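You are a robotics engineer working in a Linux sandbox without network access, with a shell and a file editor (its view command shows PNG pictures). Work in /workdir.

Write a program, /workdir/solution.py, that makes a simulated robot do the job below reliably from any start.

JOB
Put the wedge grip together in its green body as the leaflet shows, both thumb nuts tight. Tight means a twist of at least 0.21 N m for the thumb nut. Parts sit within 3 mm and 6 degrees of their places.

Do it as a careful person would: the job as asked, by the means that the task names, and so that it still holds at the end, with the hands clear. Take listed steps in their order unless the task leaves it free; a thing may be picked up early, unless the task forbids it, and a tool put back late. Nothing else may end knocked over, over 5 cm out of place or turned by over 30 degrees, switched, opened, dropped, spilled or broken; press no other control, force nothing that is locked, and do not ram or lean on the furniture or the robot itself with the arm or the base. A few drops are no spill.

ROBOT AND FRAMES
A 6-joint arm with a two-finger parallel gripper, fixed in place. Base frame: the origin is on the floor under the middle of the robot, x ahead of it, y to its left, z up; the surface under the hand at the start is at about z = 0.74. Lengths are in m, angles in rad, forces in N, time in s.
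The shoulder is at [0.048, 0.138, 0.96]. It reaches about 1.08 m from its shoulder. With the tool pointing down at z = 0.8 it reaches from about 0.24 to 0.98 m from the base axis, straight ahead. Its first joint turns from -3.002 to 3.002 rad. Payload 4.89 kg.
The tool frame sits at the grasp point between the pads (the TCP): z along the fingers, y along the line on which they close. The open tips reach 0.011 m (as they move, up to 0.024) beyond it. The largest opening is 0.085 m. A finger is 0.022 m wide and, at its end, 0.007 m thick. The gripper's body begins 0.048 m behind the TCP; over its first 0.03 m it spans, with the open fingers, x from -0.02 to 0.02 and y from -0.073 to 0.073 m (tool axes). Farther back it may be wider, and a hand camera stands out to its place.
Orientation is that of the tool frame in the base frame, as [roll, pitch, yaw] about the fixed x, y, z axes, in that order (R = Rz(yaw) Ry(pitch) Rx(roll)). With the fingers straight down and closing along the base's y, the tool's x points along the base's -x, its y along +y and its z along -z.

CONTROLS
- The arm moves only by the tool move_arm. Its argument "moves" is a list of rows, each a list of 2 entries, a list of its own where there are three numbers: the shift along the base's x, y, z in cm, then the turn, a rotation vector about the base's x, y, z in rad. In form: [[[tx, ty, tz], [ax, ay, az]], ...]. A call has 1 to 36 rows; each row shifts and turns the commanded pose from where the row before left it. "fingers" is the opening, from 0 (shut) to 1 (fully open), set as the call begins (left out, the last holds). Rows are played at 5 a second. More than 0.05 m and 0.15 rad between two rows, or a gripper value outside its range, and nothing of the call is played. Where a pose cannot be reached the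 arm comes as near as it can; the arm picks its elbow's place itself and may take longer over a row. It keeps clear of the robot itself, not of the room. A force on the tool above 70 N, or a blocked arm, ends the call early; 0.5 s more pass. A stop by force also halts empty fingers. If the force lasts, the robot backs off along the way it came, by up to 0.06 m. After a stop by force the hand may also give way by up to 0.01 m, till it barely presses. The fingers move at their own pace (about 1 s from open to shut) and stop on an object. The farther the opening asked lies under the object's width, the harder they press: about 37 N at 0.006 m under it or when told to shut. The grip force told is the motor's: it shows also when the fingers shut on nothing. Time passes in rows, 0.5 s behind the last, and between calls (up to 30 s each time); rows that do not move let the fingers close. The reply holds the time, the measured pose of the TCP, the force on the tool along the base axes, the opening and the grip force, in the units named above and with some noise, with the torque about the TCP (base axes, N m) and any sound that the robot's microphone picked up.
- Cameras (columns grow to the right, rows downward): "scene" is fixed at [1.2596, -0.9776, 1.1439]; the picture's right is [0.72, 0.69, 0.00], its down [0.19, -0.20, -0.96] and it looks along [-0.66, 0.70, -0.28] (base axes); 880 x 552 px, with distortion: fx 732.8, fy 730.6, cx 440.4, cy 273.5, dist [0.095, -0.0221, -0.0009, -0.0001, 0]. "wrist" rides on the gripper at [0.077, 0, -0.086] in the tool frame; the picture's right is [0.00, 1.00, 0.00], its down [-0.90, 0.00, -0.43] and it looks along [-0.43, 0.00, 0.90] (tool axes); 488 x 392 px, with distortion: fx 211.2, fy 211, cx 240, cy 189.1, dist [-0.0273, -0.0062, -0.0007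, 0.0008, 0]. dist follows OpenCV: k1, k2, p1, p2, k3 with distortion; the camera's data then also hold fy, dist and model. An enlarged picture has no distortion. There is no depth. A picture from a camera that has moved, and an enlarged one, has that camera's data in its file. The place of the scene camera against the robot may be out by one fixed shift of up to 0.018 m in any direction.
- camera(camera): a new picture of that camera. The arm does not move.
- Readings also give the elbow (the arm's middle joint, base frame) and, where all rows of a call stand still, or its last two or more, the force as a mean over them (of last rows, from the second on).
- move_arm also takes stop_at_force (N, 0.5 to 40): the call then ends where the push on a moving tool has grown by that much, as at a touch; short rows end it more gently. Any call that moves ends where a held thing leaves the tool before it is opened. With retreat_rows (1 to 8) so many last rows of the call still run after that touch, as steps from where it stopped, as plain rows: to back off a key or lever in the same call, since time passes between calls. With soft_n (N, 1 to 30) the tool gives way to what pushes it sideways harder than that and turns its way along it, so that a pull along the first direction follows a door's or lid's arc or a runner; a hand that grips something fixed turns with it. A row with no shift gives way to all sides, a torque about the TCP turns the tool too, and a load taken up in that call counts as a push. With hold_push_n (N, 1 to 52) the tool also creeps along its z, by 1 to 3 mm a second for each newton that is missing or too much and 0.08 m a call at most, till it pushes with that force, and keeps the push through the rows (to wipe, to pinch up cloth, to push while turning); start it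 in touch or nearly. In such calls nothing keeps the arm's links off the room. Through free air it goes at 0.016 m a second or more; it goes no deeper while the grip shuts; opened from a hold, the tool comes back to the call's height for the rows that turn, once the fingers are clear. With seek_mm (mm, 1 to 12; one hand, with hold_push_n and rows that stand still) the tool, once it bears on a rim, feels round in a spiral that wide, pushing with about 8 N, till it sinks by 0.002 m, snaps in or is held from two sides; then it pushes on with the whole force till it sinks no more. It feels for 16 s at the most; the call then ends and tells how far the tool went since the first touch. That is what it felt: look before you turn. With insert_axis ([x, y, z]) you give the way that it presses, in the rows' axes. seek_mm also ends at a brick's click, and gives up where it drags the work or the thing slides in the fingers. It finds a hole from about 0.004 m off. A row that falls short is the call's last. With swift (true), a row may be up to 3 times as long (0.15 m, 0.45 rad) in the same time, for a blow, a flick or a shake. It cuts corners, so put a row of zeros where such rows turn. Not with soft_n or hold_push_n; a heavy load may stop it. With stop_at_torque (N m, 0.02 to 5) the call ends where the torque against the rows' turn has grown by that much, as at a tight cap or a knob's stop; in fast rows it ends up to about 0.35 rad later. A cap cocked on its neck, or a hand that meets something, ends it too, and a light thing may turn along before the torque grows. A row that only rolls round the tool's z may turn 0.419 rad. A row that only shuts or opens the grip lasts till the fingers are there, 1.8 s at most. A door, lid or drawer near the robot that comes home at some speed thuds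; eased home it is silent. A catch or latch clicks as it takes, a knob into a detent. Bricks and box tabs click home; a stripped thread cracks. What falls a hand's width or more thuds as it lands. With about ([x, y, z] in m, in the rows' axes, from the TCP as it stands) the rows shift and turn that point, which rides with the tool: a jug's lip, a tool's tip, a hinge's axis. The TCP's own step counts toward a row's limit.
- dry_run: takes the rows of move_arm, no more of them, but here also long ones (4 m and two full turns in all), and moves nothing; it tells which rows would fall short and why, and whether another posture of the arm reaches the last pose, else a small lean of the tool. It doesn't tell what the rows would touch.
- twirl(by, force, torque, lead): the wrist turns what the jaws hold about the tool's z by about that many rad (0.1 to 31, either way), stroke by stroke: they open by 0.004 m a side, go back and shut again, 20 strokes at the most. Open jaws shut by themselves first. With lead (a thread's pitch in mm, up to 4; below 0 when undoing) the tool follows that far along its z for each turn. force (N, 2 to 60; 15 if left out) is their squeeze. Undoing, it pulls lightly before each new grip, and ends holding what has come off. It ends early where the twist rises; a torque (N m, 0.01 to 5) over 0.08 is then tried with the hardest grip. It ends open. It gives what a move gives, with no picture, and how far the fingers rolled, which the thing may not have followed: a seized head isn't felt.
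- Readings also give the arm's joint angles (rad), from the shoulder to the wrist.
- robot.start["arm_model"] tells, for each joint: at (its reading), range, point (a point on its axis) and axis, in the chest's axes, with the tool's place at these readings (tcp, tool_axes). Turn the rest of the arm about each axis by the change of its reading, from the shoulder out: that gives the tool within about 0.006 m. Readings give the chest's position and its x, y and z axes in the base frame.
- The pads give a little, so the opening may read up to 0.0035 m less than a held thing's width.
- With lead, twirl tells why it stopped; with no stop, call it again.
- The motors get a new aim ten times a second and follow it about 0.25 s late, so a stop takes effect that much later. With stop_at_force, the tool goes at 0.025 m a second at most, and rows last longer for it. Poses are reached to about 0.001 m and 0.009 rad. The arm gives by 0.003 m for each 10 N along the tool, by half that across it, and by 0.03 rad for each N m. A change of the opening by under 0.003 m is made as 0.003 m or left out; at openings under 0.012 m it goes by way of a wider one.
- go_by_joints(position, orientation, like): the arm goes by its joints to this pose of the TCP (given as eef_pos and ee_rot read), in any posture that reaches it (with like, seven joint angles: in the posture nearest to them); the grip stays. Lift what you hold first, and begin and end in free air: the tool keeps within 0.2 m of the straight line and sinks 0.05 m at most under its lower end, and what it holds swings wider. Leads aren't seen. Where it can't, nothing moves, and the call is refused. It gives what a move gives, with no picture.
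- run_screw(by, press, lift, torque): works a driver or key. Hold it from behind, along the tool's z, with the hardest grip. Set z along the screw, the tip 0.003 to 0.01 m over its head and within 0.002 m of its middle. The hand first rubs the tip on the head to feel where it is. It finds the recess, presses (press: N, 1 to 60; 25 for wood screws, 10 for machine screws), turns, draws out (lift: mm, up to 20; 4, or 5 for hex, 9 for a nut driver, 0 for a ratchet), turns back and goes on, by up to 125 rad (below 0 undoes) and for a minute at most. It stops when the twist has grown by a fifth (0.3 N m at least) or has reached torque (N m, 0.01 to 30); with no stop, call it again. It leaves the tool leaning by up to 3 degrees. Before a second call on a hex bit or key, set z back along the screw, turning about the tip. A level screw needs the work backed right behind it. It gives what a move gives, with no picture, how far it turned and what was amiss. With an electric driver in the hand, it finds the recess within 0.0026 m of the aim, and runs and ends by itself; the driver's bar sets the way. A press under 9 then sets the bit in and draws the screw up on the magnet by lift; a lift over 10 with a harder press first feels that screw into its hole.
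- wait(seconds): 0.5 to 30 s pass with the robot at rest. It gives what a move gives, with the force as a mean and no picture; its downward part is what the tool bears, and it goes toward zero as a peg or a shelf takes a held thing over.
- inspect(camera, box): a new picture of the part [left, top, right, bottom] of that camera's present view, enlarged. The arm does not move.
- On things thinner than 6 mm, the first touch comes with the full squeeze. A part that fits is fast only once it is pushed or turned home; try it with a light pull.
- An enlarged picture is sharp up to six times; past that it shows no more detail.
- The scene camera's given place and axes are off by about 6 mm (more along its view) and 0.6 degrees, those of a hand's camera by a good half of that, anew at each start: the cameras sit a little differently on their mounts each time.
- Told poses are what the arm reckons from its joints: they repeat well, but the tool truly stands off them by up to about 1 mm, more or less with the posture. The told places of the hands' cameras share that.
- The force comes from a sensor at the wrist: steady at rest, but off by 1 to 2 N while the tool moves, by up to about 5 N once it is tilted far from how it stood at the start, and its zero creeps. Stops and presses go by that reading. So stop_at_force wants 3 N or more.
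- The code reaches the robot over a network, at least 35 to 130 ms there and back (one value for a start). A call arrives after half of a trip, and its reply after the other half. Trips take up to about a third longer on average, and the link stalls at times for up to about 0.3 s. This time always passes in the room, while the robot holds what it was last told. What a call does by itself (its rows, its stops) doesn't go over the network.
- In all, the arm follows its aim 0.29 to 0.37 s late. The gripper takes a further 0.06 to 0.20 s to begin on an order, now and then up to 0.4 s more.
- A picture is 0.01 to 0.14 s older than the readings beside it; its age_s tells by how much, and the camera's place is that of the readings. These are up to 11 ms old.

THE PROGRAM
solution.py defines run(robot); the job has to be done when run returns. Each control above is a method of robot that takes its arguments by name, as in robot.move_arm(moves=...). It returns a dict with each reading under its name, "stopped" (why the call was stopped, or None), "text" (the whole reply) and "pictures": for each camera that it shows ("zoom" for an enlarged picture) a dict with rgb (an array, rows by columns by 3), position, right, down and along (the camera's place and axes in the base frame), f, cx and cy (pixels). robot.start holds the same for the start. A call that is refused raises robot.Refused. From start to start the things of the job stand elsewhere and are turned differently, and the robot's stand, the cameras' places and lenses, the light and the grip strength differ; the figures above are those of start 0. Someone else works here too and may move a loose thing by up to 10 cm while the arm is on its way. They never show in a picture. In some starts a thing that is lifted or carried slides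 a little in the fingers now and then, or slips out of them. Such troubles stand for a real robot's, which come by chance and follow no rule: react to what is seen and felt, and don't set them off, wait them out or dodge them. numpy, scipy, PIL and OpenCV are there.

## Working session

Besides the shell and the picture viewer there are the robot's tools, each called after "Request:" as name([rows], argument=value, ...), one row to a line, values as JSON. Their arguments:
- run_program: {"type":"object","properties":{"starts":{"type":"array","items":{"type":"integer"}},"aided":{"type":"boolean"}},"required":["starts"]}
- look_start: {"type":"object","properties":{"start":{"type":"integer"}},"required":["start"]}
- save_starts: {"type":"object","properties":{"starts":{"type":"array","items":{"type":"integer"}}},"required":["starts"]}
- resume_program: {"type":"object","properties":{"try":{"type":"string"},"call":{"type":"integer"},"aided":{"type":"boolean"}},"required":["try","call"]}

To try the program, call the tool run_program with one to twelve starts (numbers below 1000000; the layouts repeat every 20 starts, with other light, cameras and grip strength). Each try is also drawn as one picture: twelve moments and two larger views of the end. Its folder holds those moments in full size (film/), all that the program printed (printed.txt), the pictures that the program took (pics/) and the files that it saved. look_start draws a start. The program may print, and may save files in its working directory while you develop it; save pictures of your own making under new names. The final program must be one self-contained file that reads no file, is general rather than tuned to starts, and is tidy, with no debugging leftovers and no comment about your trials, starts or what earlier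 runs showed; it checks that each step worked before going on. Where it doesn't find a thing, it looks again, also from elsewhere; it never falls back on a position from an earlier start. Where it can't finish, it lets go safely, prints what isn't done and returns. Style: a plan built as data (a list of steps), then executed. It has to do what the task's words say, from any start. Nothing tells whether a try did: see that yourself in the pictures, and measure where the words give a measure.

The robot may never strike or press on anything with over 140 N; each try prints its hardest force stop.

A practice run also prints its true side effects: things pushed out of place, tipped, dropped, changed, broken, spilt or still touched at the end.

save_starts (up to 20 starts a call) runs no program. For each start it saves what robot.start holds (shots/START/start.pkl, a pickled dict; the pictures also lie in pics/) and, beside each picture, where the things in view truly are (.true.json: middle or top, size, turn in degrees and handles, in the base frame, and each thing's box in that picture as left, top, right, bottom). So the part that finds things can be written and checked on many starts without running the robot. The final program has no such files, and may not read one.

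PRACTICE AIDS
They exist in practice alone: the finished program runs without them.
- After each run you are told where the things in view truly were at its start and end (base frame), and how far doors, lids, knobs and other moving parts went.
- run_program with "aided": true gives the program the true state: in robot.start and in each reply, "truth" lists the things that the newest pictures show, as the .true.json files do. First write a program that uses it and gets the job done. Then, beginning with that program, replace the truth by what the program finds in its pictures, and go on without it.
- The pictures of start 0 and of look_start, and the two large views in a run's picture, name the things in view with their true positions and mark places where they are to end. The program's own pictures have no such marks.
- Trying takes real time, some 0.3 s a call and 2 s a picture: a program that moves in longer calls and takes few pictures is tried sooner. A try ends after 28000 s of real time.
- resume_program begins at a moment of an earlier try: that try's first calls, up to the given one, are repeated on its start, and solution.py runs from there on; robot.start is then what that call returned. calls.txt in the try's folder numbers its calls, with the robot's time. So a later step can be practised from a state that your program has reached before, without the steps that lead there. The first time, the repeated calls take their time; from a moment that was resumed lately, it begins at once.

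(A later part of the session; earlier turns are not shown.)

```bash
cd /workdir && wc -l src/*.py && ls runs | tail -20
```

```text
  202 src/10_geom.py
   69 src/20_models.py
  117 src/25_kinds.py
  237 src/30_vision.py
  220 src/40_arm.py
   50 src/45_eyes.py
  433 src/50_find.py
  110 src/60_grasp.py
  276 src/70_job.py
   31 src/80_plan.py
 1745 total
006_start8
007_start1
007_start10
007_start11
007_start12
007_start2
007_start3
007_start4
007_start6
007_start7
007_start9
008_start7
009_start7
010_start7
011_start7
012_start0
012_start1
012_start2
012_start3
013_start2
```

```bash
cd /workdir && cat src/10_geom.py src/20_models.py src/25_kinds.py
```

```text
import collections
import functools
import itertools

import cv2
import numpy as np
from scipy.spatial import ConvexHull
from scipy.spatial.transform import Rotation

MM = 0.001
EX, EY, EZ = np.eye(3)


# ---------------------------------------------------------------- poses

def rot(vector):
    return Rotation.from_rotvec(vector).as_matrix()


def rotvec(R):
    return Rotation.from_matrix(R).as_rotvec()


def pose(p=(0, 0, 0), R=None):
    T = np.eye(4)
    T[:3, 3] = p
    if R is not None:
        T[:3, :3] = R
    return T


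def inv(T):
    return pose(-T[:3, :3].T @ T[:3, 3], T[:3, :3].T)


def apply(T, points):
    return np.asarray(points) @ T[:3, :3].T + T[:3, 3]


def shifted(T, shift):
    return pose(T[:3, 3] + shift, T[:3, :3])


def turned(T, vector, about):
    R = rot(vector)
    return pose(about + R @ (T[:3, 3] - about), R @ T[:3, :3])


def unit(v):
    return v / np.maximum(np.linalg.norm(v, axis=-1, keepdims=True), 1e-12)


def cross(a, b):
    return np.array([a[1] * b[2] - a[2] * b[1], a[2] * b[0] - a[0] * b[2], a[0] * b[1] - a[1] * b[0]])


def angle_between(A, B):
    return float(np.arccos(np.clip((np.trace(A[:3, :3].T @ B[:3, :3]) - 1) / 2, -1, 1)))


def distance(A, B):
    return float(np.linalg.norm(A[:3, 3] - B[:3, 3]))


# ---------------------------------------------------------------- solids

class Hull:
    """A convex solid: its corners, and its faces as normals and offsets."""

    def __init__(self, corners, planes=None):
        self.corners = np.asarray(corners, float)
        if planes is None:
            planes = ConvexHull(self.corners).equations
            planes = planes[np.unique(planes.round(6), axis=0, return_index=True)[1]]
        self.planes = planes
        self.middle = (self.corners.min(0) + self.corners.max(0)) / 2
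        self.radius = np.linalg.norm(self.corners - self.middle, axis=1).max()
        self.is_box = len(planes) == 6 and abs(np.abs(planes[:, :3] @ planes[:, :3].T).sum() - 12) < 1e-3

    def at(self, T):
        normals = self.planes[:, :3] @ T[:3, :3].T
        return Hull(apply(T, self.corners), np.c_[normals, self.planes[:, 3] - normals @ T[:3, 3]])

    def gap(self, points):
        """How far the points are outside (exact for a box, else a lower bound); negative inside."""
        beyond = points @ self.planes[:, :3].T + self.planes[:, 3]
        most = beyond.max(-1)
        if self.is_box:
            return np.where(most > 0, np.linalg.norm(np.maximum(beyond, 0), axis=-1), most)
        return most

    def in_way(self, middle, radius, eye):
        """Whether the solid might stand between a ball and the eye."""
        way = eye - middle
        off = self.middle - middle
        share = min(max(off @ way / (way @ way), 0), 1)
        off = off - way * share
        if off @ off > (1.1 * self.radius + 1.1 * radius * (1 - share)) ** 2:
            return False
        normals, offsets = self.planes[:, :3], self.planes[:, 3]
        return not np.any((normals @ middle + offsets > radius) & (normals @ eye + offsets > 0))

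    def hides(self, points, eye):
        """Whether the solid stands between each point and the eye."""
        start = points @ self.planes[:, :3].T + self.planes[:, 3]
        slope = self.planes[:, :3] @ eye + self.planes[:, 3] - start
        cross = -start / np.where(np.abs(slope) < 1e-12, 1e-12, slope)
        enter = np.where(slope < -1e-12, cross, 0).max(1)
        leave = np.where(slope >= -1e-12, cross, 1).min(1)
        return np.maximum(enter, 0) < np.minimum(leave, 1)

    def edges(self):
        """Each edge as its two ends and the normals of the two faces that meet in it."""
        touch = np.abs(self.corners @ self.planes[:, :3].T + self.planes[:, 3]) < 1e-6
        shared = touch.T.astype(int) @ touch
        for i, j in zip(*np.nonzero(np.triu(shared, 1) == 2)):
            a, b = self.corners[touch[:, i] & touch[:, j]]
            yield a, b, self.planes[i, :3], self.planes[j, :3]


def rectangle(x0, x1, y0, y1):
    return np.array([(x0, y0), (x1, y0), (x1, y1), (x0, y1)], float)


def circle(x, y, r, n=32):
    a = (np.arange(n) + 0.5) * 2 * np.pi / n
    return np.c_[x + r * np.cos(a), y + r * np.sin(a)]


def outward(outline):
    """The outward normal of each side of an outline."""
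    side = np.roll(outline, -1, 0) - outline
    area = np.sum(outline[:, 0] * side[:, 1] - outline[:, 1] * side[:, 0])
    return unit(np.c_[side[:, 1], -side[:, 0]]) * np.sign(area)


def prism(outline, z0, z1, top=0.0, foot=0.0):
    """An upright convex prism, in mm, with a chamfer round its top and its foot."""
    outline = np.asarray(outline, float)
    n = outward(outline)
    before = np.roll(n, 1, 0)
    mitre = (n + before) / (1 + np.sum(n * before, 1, keepdims=True))
    rings = {(z0, foot), (z0 + foot, 0), (z1 - top, 0), (z1, top)}
    return Hull(np.vstack([np.c_[outline - c * mitre, np.full(len(outline), z)] for z, c in sorted(rings)]) * MM)


def box(x0, x1, y0, y1, z0, z1, top=0.0, foot=0.0):
    return prism(rectangle(x0, x1, y0, y1), z0, z1, top, foot)


def outline_edges(outline, z0, z1, hole=False):
    """The edges of an upright prism of any outline, or the rims of a hole; in mm."""
    outline = np.asarray(outline, float)
    n = np.c_[outward(outline), np.zeros(len(outline))] * (-1 if hole else 1)
    for i, (a, b) in enumerate(zip(outline, np.roll(outline, -1, 0))):
        for z, face in ((z0, -EZ), (z1, EZ)):
            yield np.r_[a, z] * MM, np.r_[b, z] * MM, face, face if hole else n[i]
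        if not hole:
            yield np.r_[a, z0] * MM, np.r_[a, z1] * MM, n[i - 1], n[i]


class Shape:
    """A rigid thing: convex pieces, and points along the edges that a camera may see."""

    def __init__(self, hulls, edges=None, holes=(), step=1.2 * MM):
        self.hulls, self.step = hulls, step
        self.corners = np.vstack([h.corners for h in hulls])
        self.middle = (self.corners.min(0) + self.corners.max(0)) / 2
        self.radius = np.linalg.norm(self.corners - self.middle, axis=1).max()
        edges = [e for h in hulls for e in h.edges()] if edges is None else list(edges)
        rows = []
        for a, b, n1, n2 in edges + list(holes):
            count = max(1, int(np.linalg.norm(b - a) / step))
            for share in (np.arange(count) + 0.5) / count:
                rows.append(np.r_[a + share * (b - a), unit(b - a), n1, n2])
        rows = np.random.default_rng(0).permutation(rows)
        lifted = rows[:, :3] + 0.1 * MM * unit(rows[:, 6:9] + rows[:, 9:12])
        open_air = np.min([h.gap(lifted) for h in hulls], 0) > 0.01 * MM
        rows, self.lifted = rows[open_air], lifted[open_air]
        self.points, self.tangents, self.n1, self.n2 = (rows[:, i:i + 3] for i in (0, 3, 6, 9))
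        bend = np.sum(self.n1 * self.n2, 1)
        self.smooth = (bend > 0.8) & (bend < 0.99999)
        cells = np.floor(np.vstack([self.corners, self.points]) / (3.5 * step))
        self.frame = np.vstack([self.corners, self.points])[np.unique(cells, axis=0, return_index=True)[1]]

    def at(self, T):
        return [h.at(T) for h in self.hulls]

    def visible(self, T, eye, screens=(), most=None):
        """The edge points that an eye sees, and which of them lie on the outline."""
        local = apply(inv(T), eye)
        ray = unit(local - self.points)
        a, b = np.sum(ray * self.n1, 1), np.sum(ray * self.n2, 1)
        rim = a * b < 0
        index = np.nonzero((np.maximum(a, b) > 0.0) & (rim | ~self.smooth))[0][:most]
        for hull in self.hulls:
            index = index[~hull.hides(self.lifted[index], local)]
        middle = apply(T, self.middle)
        for hull in screens:
            if hull.in_way(middle, self.radius, eye):
                index = index[~hull.hides(apply(T, self.lifted[index]), eye)]
        return index, rim[index]


# ---------------------------------------------------------------- the things of the job, in mm
# The body's frame: on the table under its middle, x along it, y toward its back wall, z up.

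FLOOR, SLIDE, WALL, BOSS, STUD = 16, 20, 40, 51, 69
AXIS_Y, PIN_X, STUD_X = -10.55, 32, 78
BOARD, SOCKETS = 8, [(-60, 90), (0, 90)]


def body_shape():
    hulls = [box(-100, 100, -55.5, 55.5, 2, FLOOR, 1, 1),
             box(-100, 100, 41.5, 55.5, FLOOR, WALL, 2),
             box(-15.6, 15.6, -55.5, 19.1, FLOOR, SLIDE, 1.2)]
    for side in np.array([(1, 1), (-1, 1)]):
        hulls += [prism(side * [(34.9, -55.5), (100, -55.5), (100, 41.5), (59.8, 41.5)], FLOOR, WALL, 2),
                  prism(side * rectangle(64, 96, AXIS_Y - 20, AXIS_Y + 20), WALL, BOSS, 1),
                  prism(side * circle(STUD_X, AXIS_Y, 4, 16), BOSS, STUD, 1)]
    return Shape(hulls)


def carrier_shape():
    rim = [(-15.9, -30), (6.4, -30), (21.5, 30), (-15.9, 30), (-15.9, 8.2), (-9.5, 11.9), (-9.5, -11.9), (-15.9, -8.2)]
    pieces = [[(-9.5, -30), rim[1], rim[2], (-9.5, 30)],
              [rim[3], rim[4], rim[5], (-9.5, 30)],
              [rim[6], rim[7], rim[0], (-9.5, -30)]]
    return Shape([prism(piece, -17, 17) for piece in pieces], outline_edges(rim, -17, 17),
                 outline_edges(circle(0, 0, 5.4), -17, 17, hole=True), step=0.8 * MM)


def jaw_shape():
    tongue = [(-2, -6.3), (6.4, -11.45), (6.4, 11.45), (-2, 6.3)]
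    return Shape([box(-9.2, 0, -20, 20, -19.5, 19.5, 1, 1), prism(tongue, -19.5, 19.5, 1.2, 1.2)], step=0.8 * MM)


def plate_shape():
    holes = [edge for x, r in ((0, 6), (STUD_X - PIN_X, 4.65))
             for edge in outline_edges(circle(x, 0, r), -2.5, 2.5, hole=True)]
    return Shape([box(-8, 62, -22, 22, -2.5, 2.5)], holes=holes, step=0.8 * MM)


def nut_shape():
    return Shape([prism(circle(0, 0, 15, 12), -1.5, 10.5), prism(circle(0, 0, 9, 12), -10.5, -1.5)],
                 holes=outline_edges(circle(0, 0, 4.3), -10.5, 10.5, hole=True), step=0.6 * MM)


def leaflet_shape():
    sheet = box(-210, 210, 0, 3, 0, 299).at(pose((0, -0.0963, 0.0053), rot(-np.radians(30) * EX)))
    return Shape([sheet, box(-210, 210, -96, 96, 0, 4)], sheet.edges(), step=3 * MM)


def pin_board_shape():
    rails = [box(x - 4, x + 4, -109, 20, BOARD, BOARD + 10) for x in (-71, -29)]
    sockets = [prism(circle(x, y, 13, 16), BOARD, BOARD + 20) for x, y in SOCKETS]
    return Shape([box(-95, 95, -120, 120, 0, BOARD)] + rails + sockets, step=2 * MM)


BODY, LEAFLET, PIN_BOARD = body_shape(), leaflet_shape(), pin_board_shape()
JAW_BOARD = Shape([box(-95, 95, -125, 125, 0, BOARD)], step=1.5 * MM)
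TUB = Shape([box(-105, 105, -145, 145, 0, 80)], step=3 * MM)
RACK = box(-75, -25, -109, 20, 0, BOARD + 10)
WASHING = Shape([prism(rectangle(-105, 105, -145, 145), 80, 155, 40)], step=4 * MM)

OPEN = 0.0853


def tip(width):
    """How far the finger tips reach beyond the TCP at this opening."""
    return np.sqrt(0.0575 ** 2 - (0.037 - (OPEN - width) / 2) ** 2) - 0.0332


Grasp = collections.namedtuple("Grasp", "pose width cost")


def grasps(point, ahead, across, width, cost=0.0):
    """The two grasps, in a part's frame, with the middle of the finger tips at a point; in mm."""
    return [Grasp(pose(np.array(point) * MM - tip(width * MM) * ahead, np.c_[cross(y, ahead), y, ahead]), width * MM, cost)
            for y in (across, -across)]


class Kind:
    """A kind of loose part.

    turns, flip: so many turns about z, and a half turn about this axis, leave it the same;
    ups: the directions that may point up while it rests, of which the first few are usual;
    tint: its colour, by brightness and by red and blue against green, all beside the table's;
    holds: the grasps with which it can be seated;
    pinches: other ways to take it, as the line of closing and the box between two faces, in mm.
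    """

    def __init__(self, name, count, shape, turns, flip, ups, usual, tint, holds, pinches):
        self.name, self.count, self.shape, self.ups, self.usual = name, count, shape, ups, usual
        self.tint, self.holds, self.pinches = tint, holds, pinches
        self.spins, self.twist, self.rides = max(turns // 2, 1), 0.03, 0.0
        self.same = [rot(2 * np.pi * k / turns * EZ) for k in range(turns)]
        if flip is not None:
            self.same += [R @ rot(np.pi * flip) for R in self.same]

    def resting(self, R, spot):
        """The pose, turned by R, with the middle over a spot and the lowest corner at its height."""
        middle = R @ self.shape.middle
        return pose(spot - [middle[0], middle[1], (self.shape.corners @ R[2]).min()], R)

    def levelled(self, R):
        """The nearest turn to R with which the part rests on a face."""
        up = max((R @ S @ up for S in self.same for up in self.ups), key=lambda up: up[2])
        return Rotation.align_vectors([EZ], [up])[0].as_matrix() @ R

    def lies(self, up):
        """The turns about the vertical that look different with this side up."""
        R = Rotation.align_vectors([EZ], [up])[0].as_matrix()
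        span = 2 * np.pi / sum(np.allclose(S @ up, up) for S in self.same)
        return [rot(yaw * EZ) @ R for yaw in np.linspace(0, span, int(span * self.shape.radius / 0.009) + 1, endpoint=False)]

    def likest(self, T, other):
        """Of the poses that look the same as T, the one nearest to the other."""
        return min((T @ pose(R=S) for S in self.same), key=lambda same: angle_between(same, other))

    def regrasps(self, goal):
        """Each direction that may point up, and how many regrasps it takes from there till the goal does."""
        ups = np.unique(np.round([S @ up for S in self.same for up in self.ups], 6), axis=0)
        level = np.abs(ups @ np.transpose([S @ across for S in self.same for across, _ in self.pinches])) < 0.26
        linked = (level @ level.T) & (ups @ ups.T > -0.3)
        counts = np.where(np.max([ups @ S @ goal for S in self.same], 0) > 0.99, 0, 9)
        for _ in range(3):
            counts = np.minimum(counts, np.where(linked, counts + 1, 9).min(1))
        return ups, counts

    def pinch_grasps(self):
        """Grasps from all round each pinch, the dearer the less the pads cover and the more off its middle."""
        found = []
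        for across, bounds in self.pinches:
            bounds = np.reshape(bounds, (3, 2))
            middle, width = bounds.mean(1), np.ptp(bounds, axis=1) @ across
            face = np.array(list(itertools.product(*([m] if a else np.arange(b[0] + 0.5, b[1])
                                                     for m, a, b in zip(middle, across, bounds)))))
            for angle, depth, aside in itertools.product(np.arange(24) * np.pi / 12, range(-14, 15, 2), (0, -5, 5, -10, 10)):
                ahead = rot(angle * across) @ np.roll(across, 1)
                side = cross(across, ahead)
                point = middle + depth * ahead + aside * side
                behind = (point - face) @ ahead
                under = face[(behind > 0) & (behind < 36) & (np.abs((face - point) @ side) < 11)]
                if len(under) >= 45 and behind.max() < 45:
                    found += grasps(point, ahead, across, width, 80 / len(under) + np.linalg.norm(under.mean(0) - middle) / 30)
        return found


def carrier_holds():
    """Across the wedge with one pad flat on it, clear of the groove's mouth; from either face."""
    normal = unit(np.array([60, -15.1, 0]))
    edge = np.array([-15.9, 11.5, 0])
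    width = (np.array([6.4, -30, 0]) - edge) @ normal
    middle = edge + width / 2 * normal - 11 * cross(EZ, normal)
    return [g for up in (EZ, -EZ) for g in grasps(middle + 8.5 * up, -up, normal, width)]


def grey_tint(light, red, blue):
    return (np.abs(red - 0.04) < 0.14) & (np.abs(blue) < 0.17) & (light > 0.55)


PUSHER = Kind("pusher block", 1, Shape([box(-53, 53, -10.5, 10.5, -17, 17, 1, 1)], step=MM), 2, EX, [EZ, EY, EX], 2,
              lambda light, red, blue: (red > 0.3) & (blue > -0.7),
              [g for x in (0, -12, 12) for g in grasps((x, 0, 8.5), -EZ, EY, 21, abs(x) / 20)],
              [(EY, (-20, 20, -10.5, 10.5, -17, 17)), (EZ, (-20, 20, -10.5, 10.5, -17, 17))])
CARRIER = Kind("jaw carrier", 2, carrier_shape(), 1, None, [EZ, -EZ, EX, unit(np.array([-60, 15.1, 0])), -EY, EY], 2,
               grey_tint, carrier_holds(),
               [(EY, (-15.9, 6.4, -30, 30, -17, 17)), (EZ, (-9.5, 12, -15, 25, -17, 17))])
JAW = Kind("toothed jaw", 2, jaw_shape(), 1, EX, [EZ, EX, -EX, EY], 3,
           lambda light, red, blue: (np.abs(red - 0.04) < 0.2) & (np.abs(blue - 0.04) < 0.2) & (light < 0.7),
           [g for x in (-4.6, -0.6, -8.6) for g in grasps((x, 0, 11.8), -EZ, EY, 40, abs(x + 4.6) / 20)]
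           + grasps((-1.4, 0, 11.8), -EZ, EX, 15.6, 0.3),
           [(EY, (-9.2, 0, -20, 20, -19.5, 19.5)), (EZ, (-9.2, 6.4, -12, 12, -19.5, 19.5)),
            (EX, (-9.2, 6.4, -11, 11, -19.5, 19.5))])
PIN = Kind("guide pin", 2, Shape([prism(circle(0, 0, 5, 24), -25, 25, 1.15, 1.15)], step=0.6 * MM), 24, EX, [EZ, EX], 1,
           grey_tint, grasps((4, 0, 11), -EZ, EY, 10), [(EY, (-4, 4, -5, 5, -25, 25))])
PLATE = Kind("keeper plate", 2, plate_shape(), 1, EX, [EZ], 1,
             lambda light, red, blue: (red < -0.1) & (blue > 0.12),
             [g for x in (27, 17, 37) for g in grasps((x, 0, -1.7), -EZ, EY, 44, abs(x - 27) / 20)],
             [(EY, (-8, 62, -22, 22, -2.5, 2.5)), (EX, (-8, 62, -22, 22, -2.5, 2.5)), (EZ, (-8, 62, -22, 22, -2.5, 2.5))])
NUT = Kind("thumb nut", 2, nut_shape(), 12, None, [EZ, -EZ, EX], 1,
           lambda light, red, blue: (blue < -0.6) | (light > 1.7) & (red < 0.1),
           grasps((0, 0, -1.5), -EZ, EY, 29),
           [(EY, (-6, 6, -14.5, 14.5, -1.5, 10.5)), (EZ, (-7, 7, -7, 7, -10.5, 10.5))])
KINDS = [PLATE, NUT, PIN, PUSHER, JAW, CARRIER]
CARRIER.twist, NUT.twist, NUT.rides = 0.2, 0.1, 0.009
```

```bash
cd /workdir && cat src/40_arm.py
```

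```text
# ---------------------------------------------------------------- the arm, the hand and the room round them

UPPER, FORE, WRIST, TOOL = 0.425, 0.392, 0.1, 0.242
SHOULDER_SIDE, ELBOW_SIDE, WRIST_SIDE = 0.138, 0.007, 0.134


class Trouble(Exception):
    """A step did not work."""


@functools.lru_cache(None)
def hand_boxes(half_mm):
    """The hand as boxes in the tool's frame (low and high corner), and all their corners."""
    h, t = half_mm, tip(2 * half_mm * MM) / MM
    finger = [(-11, 11, h, h + 7.5, t - 38, t), (-8, 8, h + 7.5, h + 14, t - 38, t - 3),
              (-14, 14, h + 7.5, h + 22, t - 46, t - 26), (-20, 20, h + 3, h + 34, t - 64, t - 38),
              (-20, 20, 20, max(h + 34, 62), -100, t - 64)]
    rest = [(-20, 20, -40, 40, -78, -48), (-44, 44, -44, 44, -145, -72), (-60, -28, -19, 19, -120, -69),
            (40, 100, -23, 23, -125, -77)]
    rows = finger + [(x0, x1, -y1, -y0, z0, z1) for x0, x1, y0, y1, z0, z1 in finger] + rest
    boxes = np.array(rows, float).reshape(-1, 3, 2) * MM
    return boxes, np.array([corner for b in boxes for corner in itertools.product(*b)])


def hand_hulls(T, width):
    """The parts of the hand that stand in the pictures, a little larger than they are."""
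    boxes, _ = hand_boxes(round(width / 2 / MM, 1))
    grown = boxes[:-1] + np.array([-0.6, 0.6]) * MM
    return [Hull(list(itertools.product(*b))).at(T) for b in grown]


class Thing:
    """A shape at a pose, and the berth to give it beyond its faces; a soft one may be brushed at need."""

    def __init__(self, shape, T, berth=0.0, soft=False):
        self.shape, self.berth, self.least = shape, berth, 2 * MM if soft else -np.inf
        self.put(T)

    def put(self, T):
        self.T, self.hulls = pose(T[:3, 3], rot(rotvec(T[:3, :3]))), self.shape.at(T)
        self.middle, self.frame = apply(T, self.shape.middle), apply(T, self.shape.frame)

    def gap(self, points, radii=0.0):
        return max(min((h.gap(points) - radii).min() for h in self.hulls) - self.berth, self.least)


class Arm:
    """Kinematics, clearance and motion."""

    def __init__(self, robot):
        self.robot, model = robot, robot.start["arm_model"]
        self.foot = np.array(robot.start["chest position"]) + model["point"][0]
        self.ranges = np.delete(model["range"], 2, 0) + [0.06, -0.06]
        self.table = 0.74
        self.read(robot.start)
        self.aim = self.T

    def read(self, reply):
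        self.T = pose(reply["eef_pos"], Rotation.from_euler("xyz", reply["ee_rot"]).as_matrix())
        self.width, self.force = reply["gripper_width"], np.array(reply["ft_force"])
        self.reply = reply

    def joints(self, T):
        """The joint angles for a pose with the elbow up; None where it is out of reach."""
        x, z = T[:3, 0], T[:3, 2]
        centre = T[:3, 3] - TOOL * z - self.foot
        if np.hypot(*centre[:2]) < 0.3:
            return None
        q1 = np.arctan2(centre[1], centre[0]) - np.arcsin(WRIST_SIDE / np.hypot(*centre[:2]))
        out, side = np.array([(np.cos(q1), np.sin(q1), 0), (-np.sin(q1), np.cos(q1), 0)])
        link = unit(cross(z, side))
        w = centre - WRIST * link
        bend = ((w @ out) ** 2 + w[2] ** 2 - UPPER ** 2 - FORE ** 2) / (2 * UPPER * FORE)
        if abs(bend) > 0.96 or abs(z @ side) > 0.92:
            return None
        q3 = np.arccos(bend)
        q2 = np.arctan2(w @ out, w[2]) - np.arctan2(FORE * np.sin(q3), UPPER + FORE * bend)
        q = np.array([q1, q2, q3, q2 + q3 + np.arctan2(link[2], link @ out), np.arccos(z @ side),
                      np.arctan2(cross(x, link) @ z, -link @ x)])
        return q if np.all((q > self.ranges[:, 0]) & (q < self.ranges[:, 1])) else None

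    def frame(self, q):
        """At these joint angles: the tool's pose, and balls that fill the links, with their radii."""
        out, side = np.array([(np.cos(q[0]), np.sin(q[0]), 0), (-np.sin(q[0]), np.cos(q[0]), 0)])
        upper, fore, link = (np.sin(a) * out + np.cos(a) * EZ for a in (q[1], q[1] + q[2], q[1] + q[2] - q[3] + np.pi / 2))
        z = np.cos(q[4]) * side + np.sin(q[4]) * cross(side, link)
        x = -np.cos(q[5]) * link - np.sin(q[5]) * cross(z, link)
        shoulder, elbow = self.foot + SHOULDER_SIDE * side, self.foot + ELBOW_SIDE * side + UPPER * upper
        first = elbow + FORE * fore
        second = first + (WRIST_SIDE - ELBOW_SIDE) * side
        centre = second + WRIST * link
        rods = [(shoulder, shoulder + UPPER * upper, 0.0505, 30), (shoulder + UPPER * upper, elbow, 0.058, 7),
                (elbow, first, 0.042, 16), (first - 0.02 * side, second, 0.045, 7),
                (second - 0.02 * link, centre, 0.045, 6), (centre - 0.02 * z, centre + 0.1 * z, 0.045, 6)]
        balls = np.vstack([a + np.outer(np.arange(n) / (n - 1), b - a) for a, b, _, n in rods])
        return pose(centre + TOOL * z, np.c_[x, cross(z, x), z]), balls, np.concatenate([[r] * n for _, _, r, n in rods])

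    def hand_gap(self, T, width, things):
        """The least room between the hand and the table or these things."""
        boxes, corners = hand_boxes(round(width / 2 / MM, 1))
        corners = apply(T, corners)
        gap = corners[:, 2].min() - self.table
        for thing in things:
            if np.linalg.norm(thing.middle - T[:3, 3] + 0.06 * T[:3, 2]) < thing.shape.radius + 0.15:
                local = ((thing.frame - T[:3, 3]) @ T[:3, :3])[:, None]
                beyond = np.maximum(np.maximum(boxes[..., 0] - local, local - boxes[..., 1]), 0)
                apart = np.sqrt(np.sum(beyond * beyond, 2).min()) - thing.berth
                gap = min(gap, max(apart, thing.least), thing.gap(corners))
        return gap

    def arm_gap(self, T, things):
        """The least room between the links and the table or these things; negative if out of reach."""
        q = self.joints(T)
        if q is None:
            return -1.0
        _, balls, radii = self.frame(q)
        lowest = (balls[:, 2] - radii).min()
        return min([lowest - self.table] + [t.gap(balls, radii) for t in things if t.frame[:, 2].max() > lowest - 0.05])

    def shoulder_gap(self, T, thing):
        """The room between a thing and the shoulder's housing, at the worst as it swings round to this pose."""
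        q = self.joints(T)
        if thing is None or q is None:
            return np.inf
        points = thing.frame[thing.frame[:, 2] > self.foot[2] - 0.08] - self.foot
        gaps = []
        for q1 in q[0] + np.array([0, 0.2, 0.4]):
            out, side, up = (points @ rot(q1 * EZ)).T
            gaps.append(np.maximum(np.hypot(out, up) - 0.063, np.abs(side) - 0.222).min())
        return min(gaps)

    def load_gap(self, load, things):
        """The least room between a carried thing and the table or these things."""
        near = [t for t in things if np.linalg.norm(t.middle - load.middle) < t.shape.radius + load.shape.radius + 0.04]
        return min([load.frame[:, 2].min() - self.table]
                   + [min(t.gap(load.frame), max(load.gap(t.frame) - t.berth, t.least)) for t in near])

    def line(self, A, B, step=0.02):
        """Poses from A straight to B."""
        count = max(1, int(np.ceil(max(distance(A, B) / step, angle_between(A, B) / 0.12))))
        way = rotvec(B[:3, :3] @ A[:3, :3].T)
        return [pose(A[:3, 3] + s * (B[:3, 3] - A[:3, 3]), rot(s * way) @ A[:3, :3]) for s in np.arange(1, count + 1) / count]

    def arc(self, A, B, lift):
        """Poses from A to B by evenly turning joints, with the upper arm lifted by so much on the way."""
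        qa, qb = self.joints(A), self.joints(B)

        def poses(count):
            return [self.frame(qa + s * (qb - qa) + np.sin(np.pi * s) * lift * np.array([0, -1, 0, -1, 0, 0]))[0]
                    for s in np.arange(count + 1) / count]

        if qa is None or qb is None:
            return self.line(A, B, 0.014)
        rough = poses(12)
        longest = max(max(distance(P, Q) / 0.014, angle_between(P, Q) / 0.045) for P, Q in zip(rough, rough[1:]))
        return poses(int(12 * longest) + 1)[1:]

    def follow(self, poses, rest=1, **options):
        """Plays these poses as rows; tells why it was stopped, if it was."""
        rows, before = [], self.aim
        for T in poses:
            rows.append([list((T[:3, 3] - before[:3, 3]) * 100), list(rotvec(T[:3, :3] @ before[:3, :3].T))])
            before = T
        rows += [[[0, 0, 0], [0, 0, 0]]] * rest
        for first in range(0, len(rows), 36):
            self.read(self.robot.move_arm(moves=rows[first:first + 36], **options))
            if self.reply["stopped"]:
                break
        strayed = distance(self.T, before) > 6 * MM or angle_between(self.T, before) > 0.05
        error = self.T[:3, 3] - before[:3, 3], rotvec(self.T[:3, :3] @ before[:3, :3].T)
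        self.aim = self.T if self.reply["stopped"] or strayed else shifted(turned(before, 0.35 * error[1], before[:3, 3]),
                                                                           0.35 * error[0])
        return self.reply["stopped"] or ("fell short" if strayed else None)

    def fingers(self, width):
        if abs(width - self.width) > MM:
            rows = 3 + int(abs(width - self.width) / OPEN * 5)
            self.follow([], rest=rows, fingers=float(np.clip(width / OPEN, 0, 1)))

    def straight(self, T):
        return self.follow(self.line(self.aim, T))

    def route(self, goal, things, width, load=None, floor=0.0):
        """The lowest way to the goal that keeps clear of things, as the legs up, across and down; None if there is none.

        load: the shape that is carried, and its pose in the tool's frame; floor: the least height
        at which the tool goes across, unless the goal is near.
        """
        def room(T):
            gap = self.hand_gap(T, width, things)
            return gap if load is None else min(gap, self.load_gap(Thing(load[0], T @ load[1]), things))

        def clear(T):
            return self.arm_gap(T, things) > links and \
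                room(T) > min([0.012] + [gap - MM + 0.2 * distance(T, end) for end, gap in ends])

        def above(T, z):
            """Over T at that height, drawn in toward the robot as far as the reach calls for."""
            rise, inward = max(z - T[2, 3], 0), unit((self.foot - T[:3, 3]) * [1, 1, 0])
            spots = (shifted(T, rise * (EZ + slope * inward)) for slope in (0, 0.3, 0.7, 1.5))
            return next((S for S in spots if self.joints(S) is not None), T)

        start = self.aim
        ends = [(start, room(start)), (goal, room(goal))]
        links = min([0.012] + [self.arm_gap(end, things) - 2 * MM for end in (start, goal)])
        near = distance(start, goal) < 0.05 and angle_between(start, goal) < 0.3
        low = max(min(start[2, 3], goal[2, 3]), 0 if near else floor)
        rises, lifts = (0, 0.02, 0.04, 0.06, 0.09, 0.12, 0.16, 0.22, 0.3), (0, 0.1, 0.25, 0.45)
        for rise, lift in sorted(itertools.product(rises, lifts), key=lambda way: way[0] + 0.6 * way[1]):
            first, last = above(start, low + rise), above(goal, low + rise)
            legs = [self.line(start, first, 0.014), self.arc(first, last, lift), self.line(last, goal, 0.014)]
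            if all(clear(T) for skip in (5, 1) for leg in legs for T in leg[::skip]):
                return legs
        return None

    def travel(self, legs, stride):
        """Goes along a route, by so many of its poses in each row."""
        return self.follow([T for leg in legs for T in leg[::-stride][::-1]])
```

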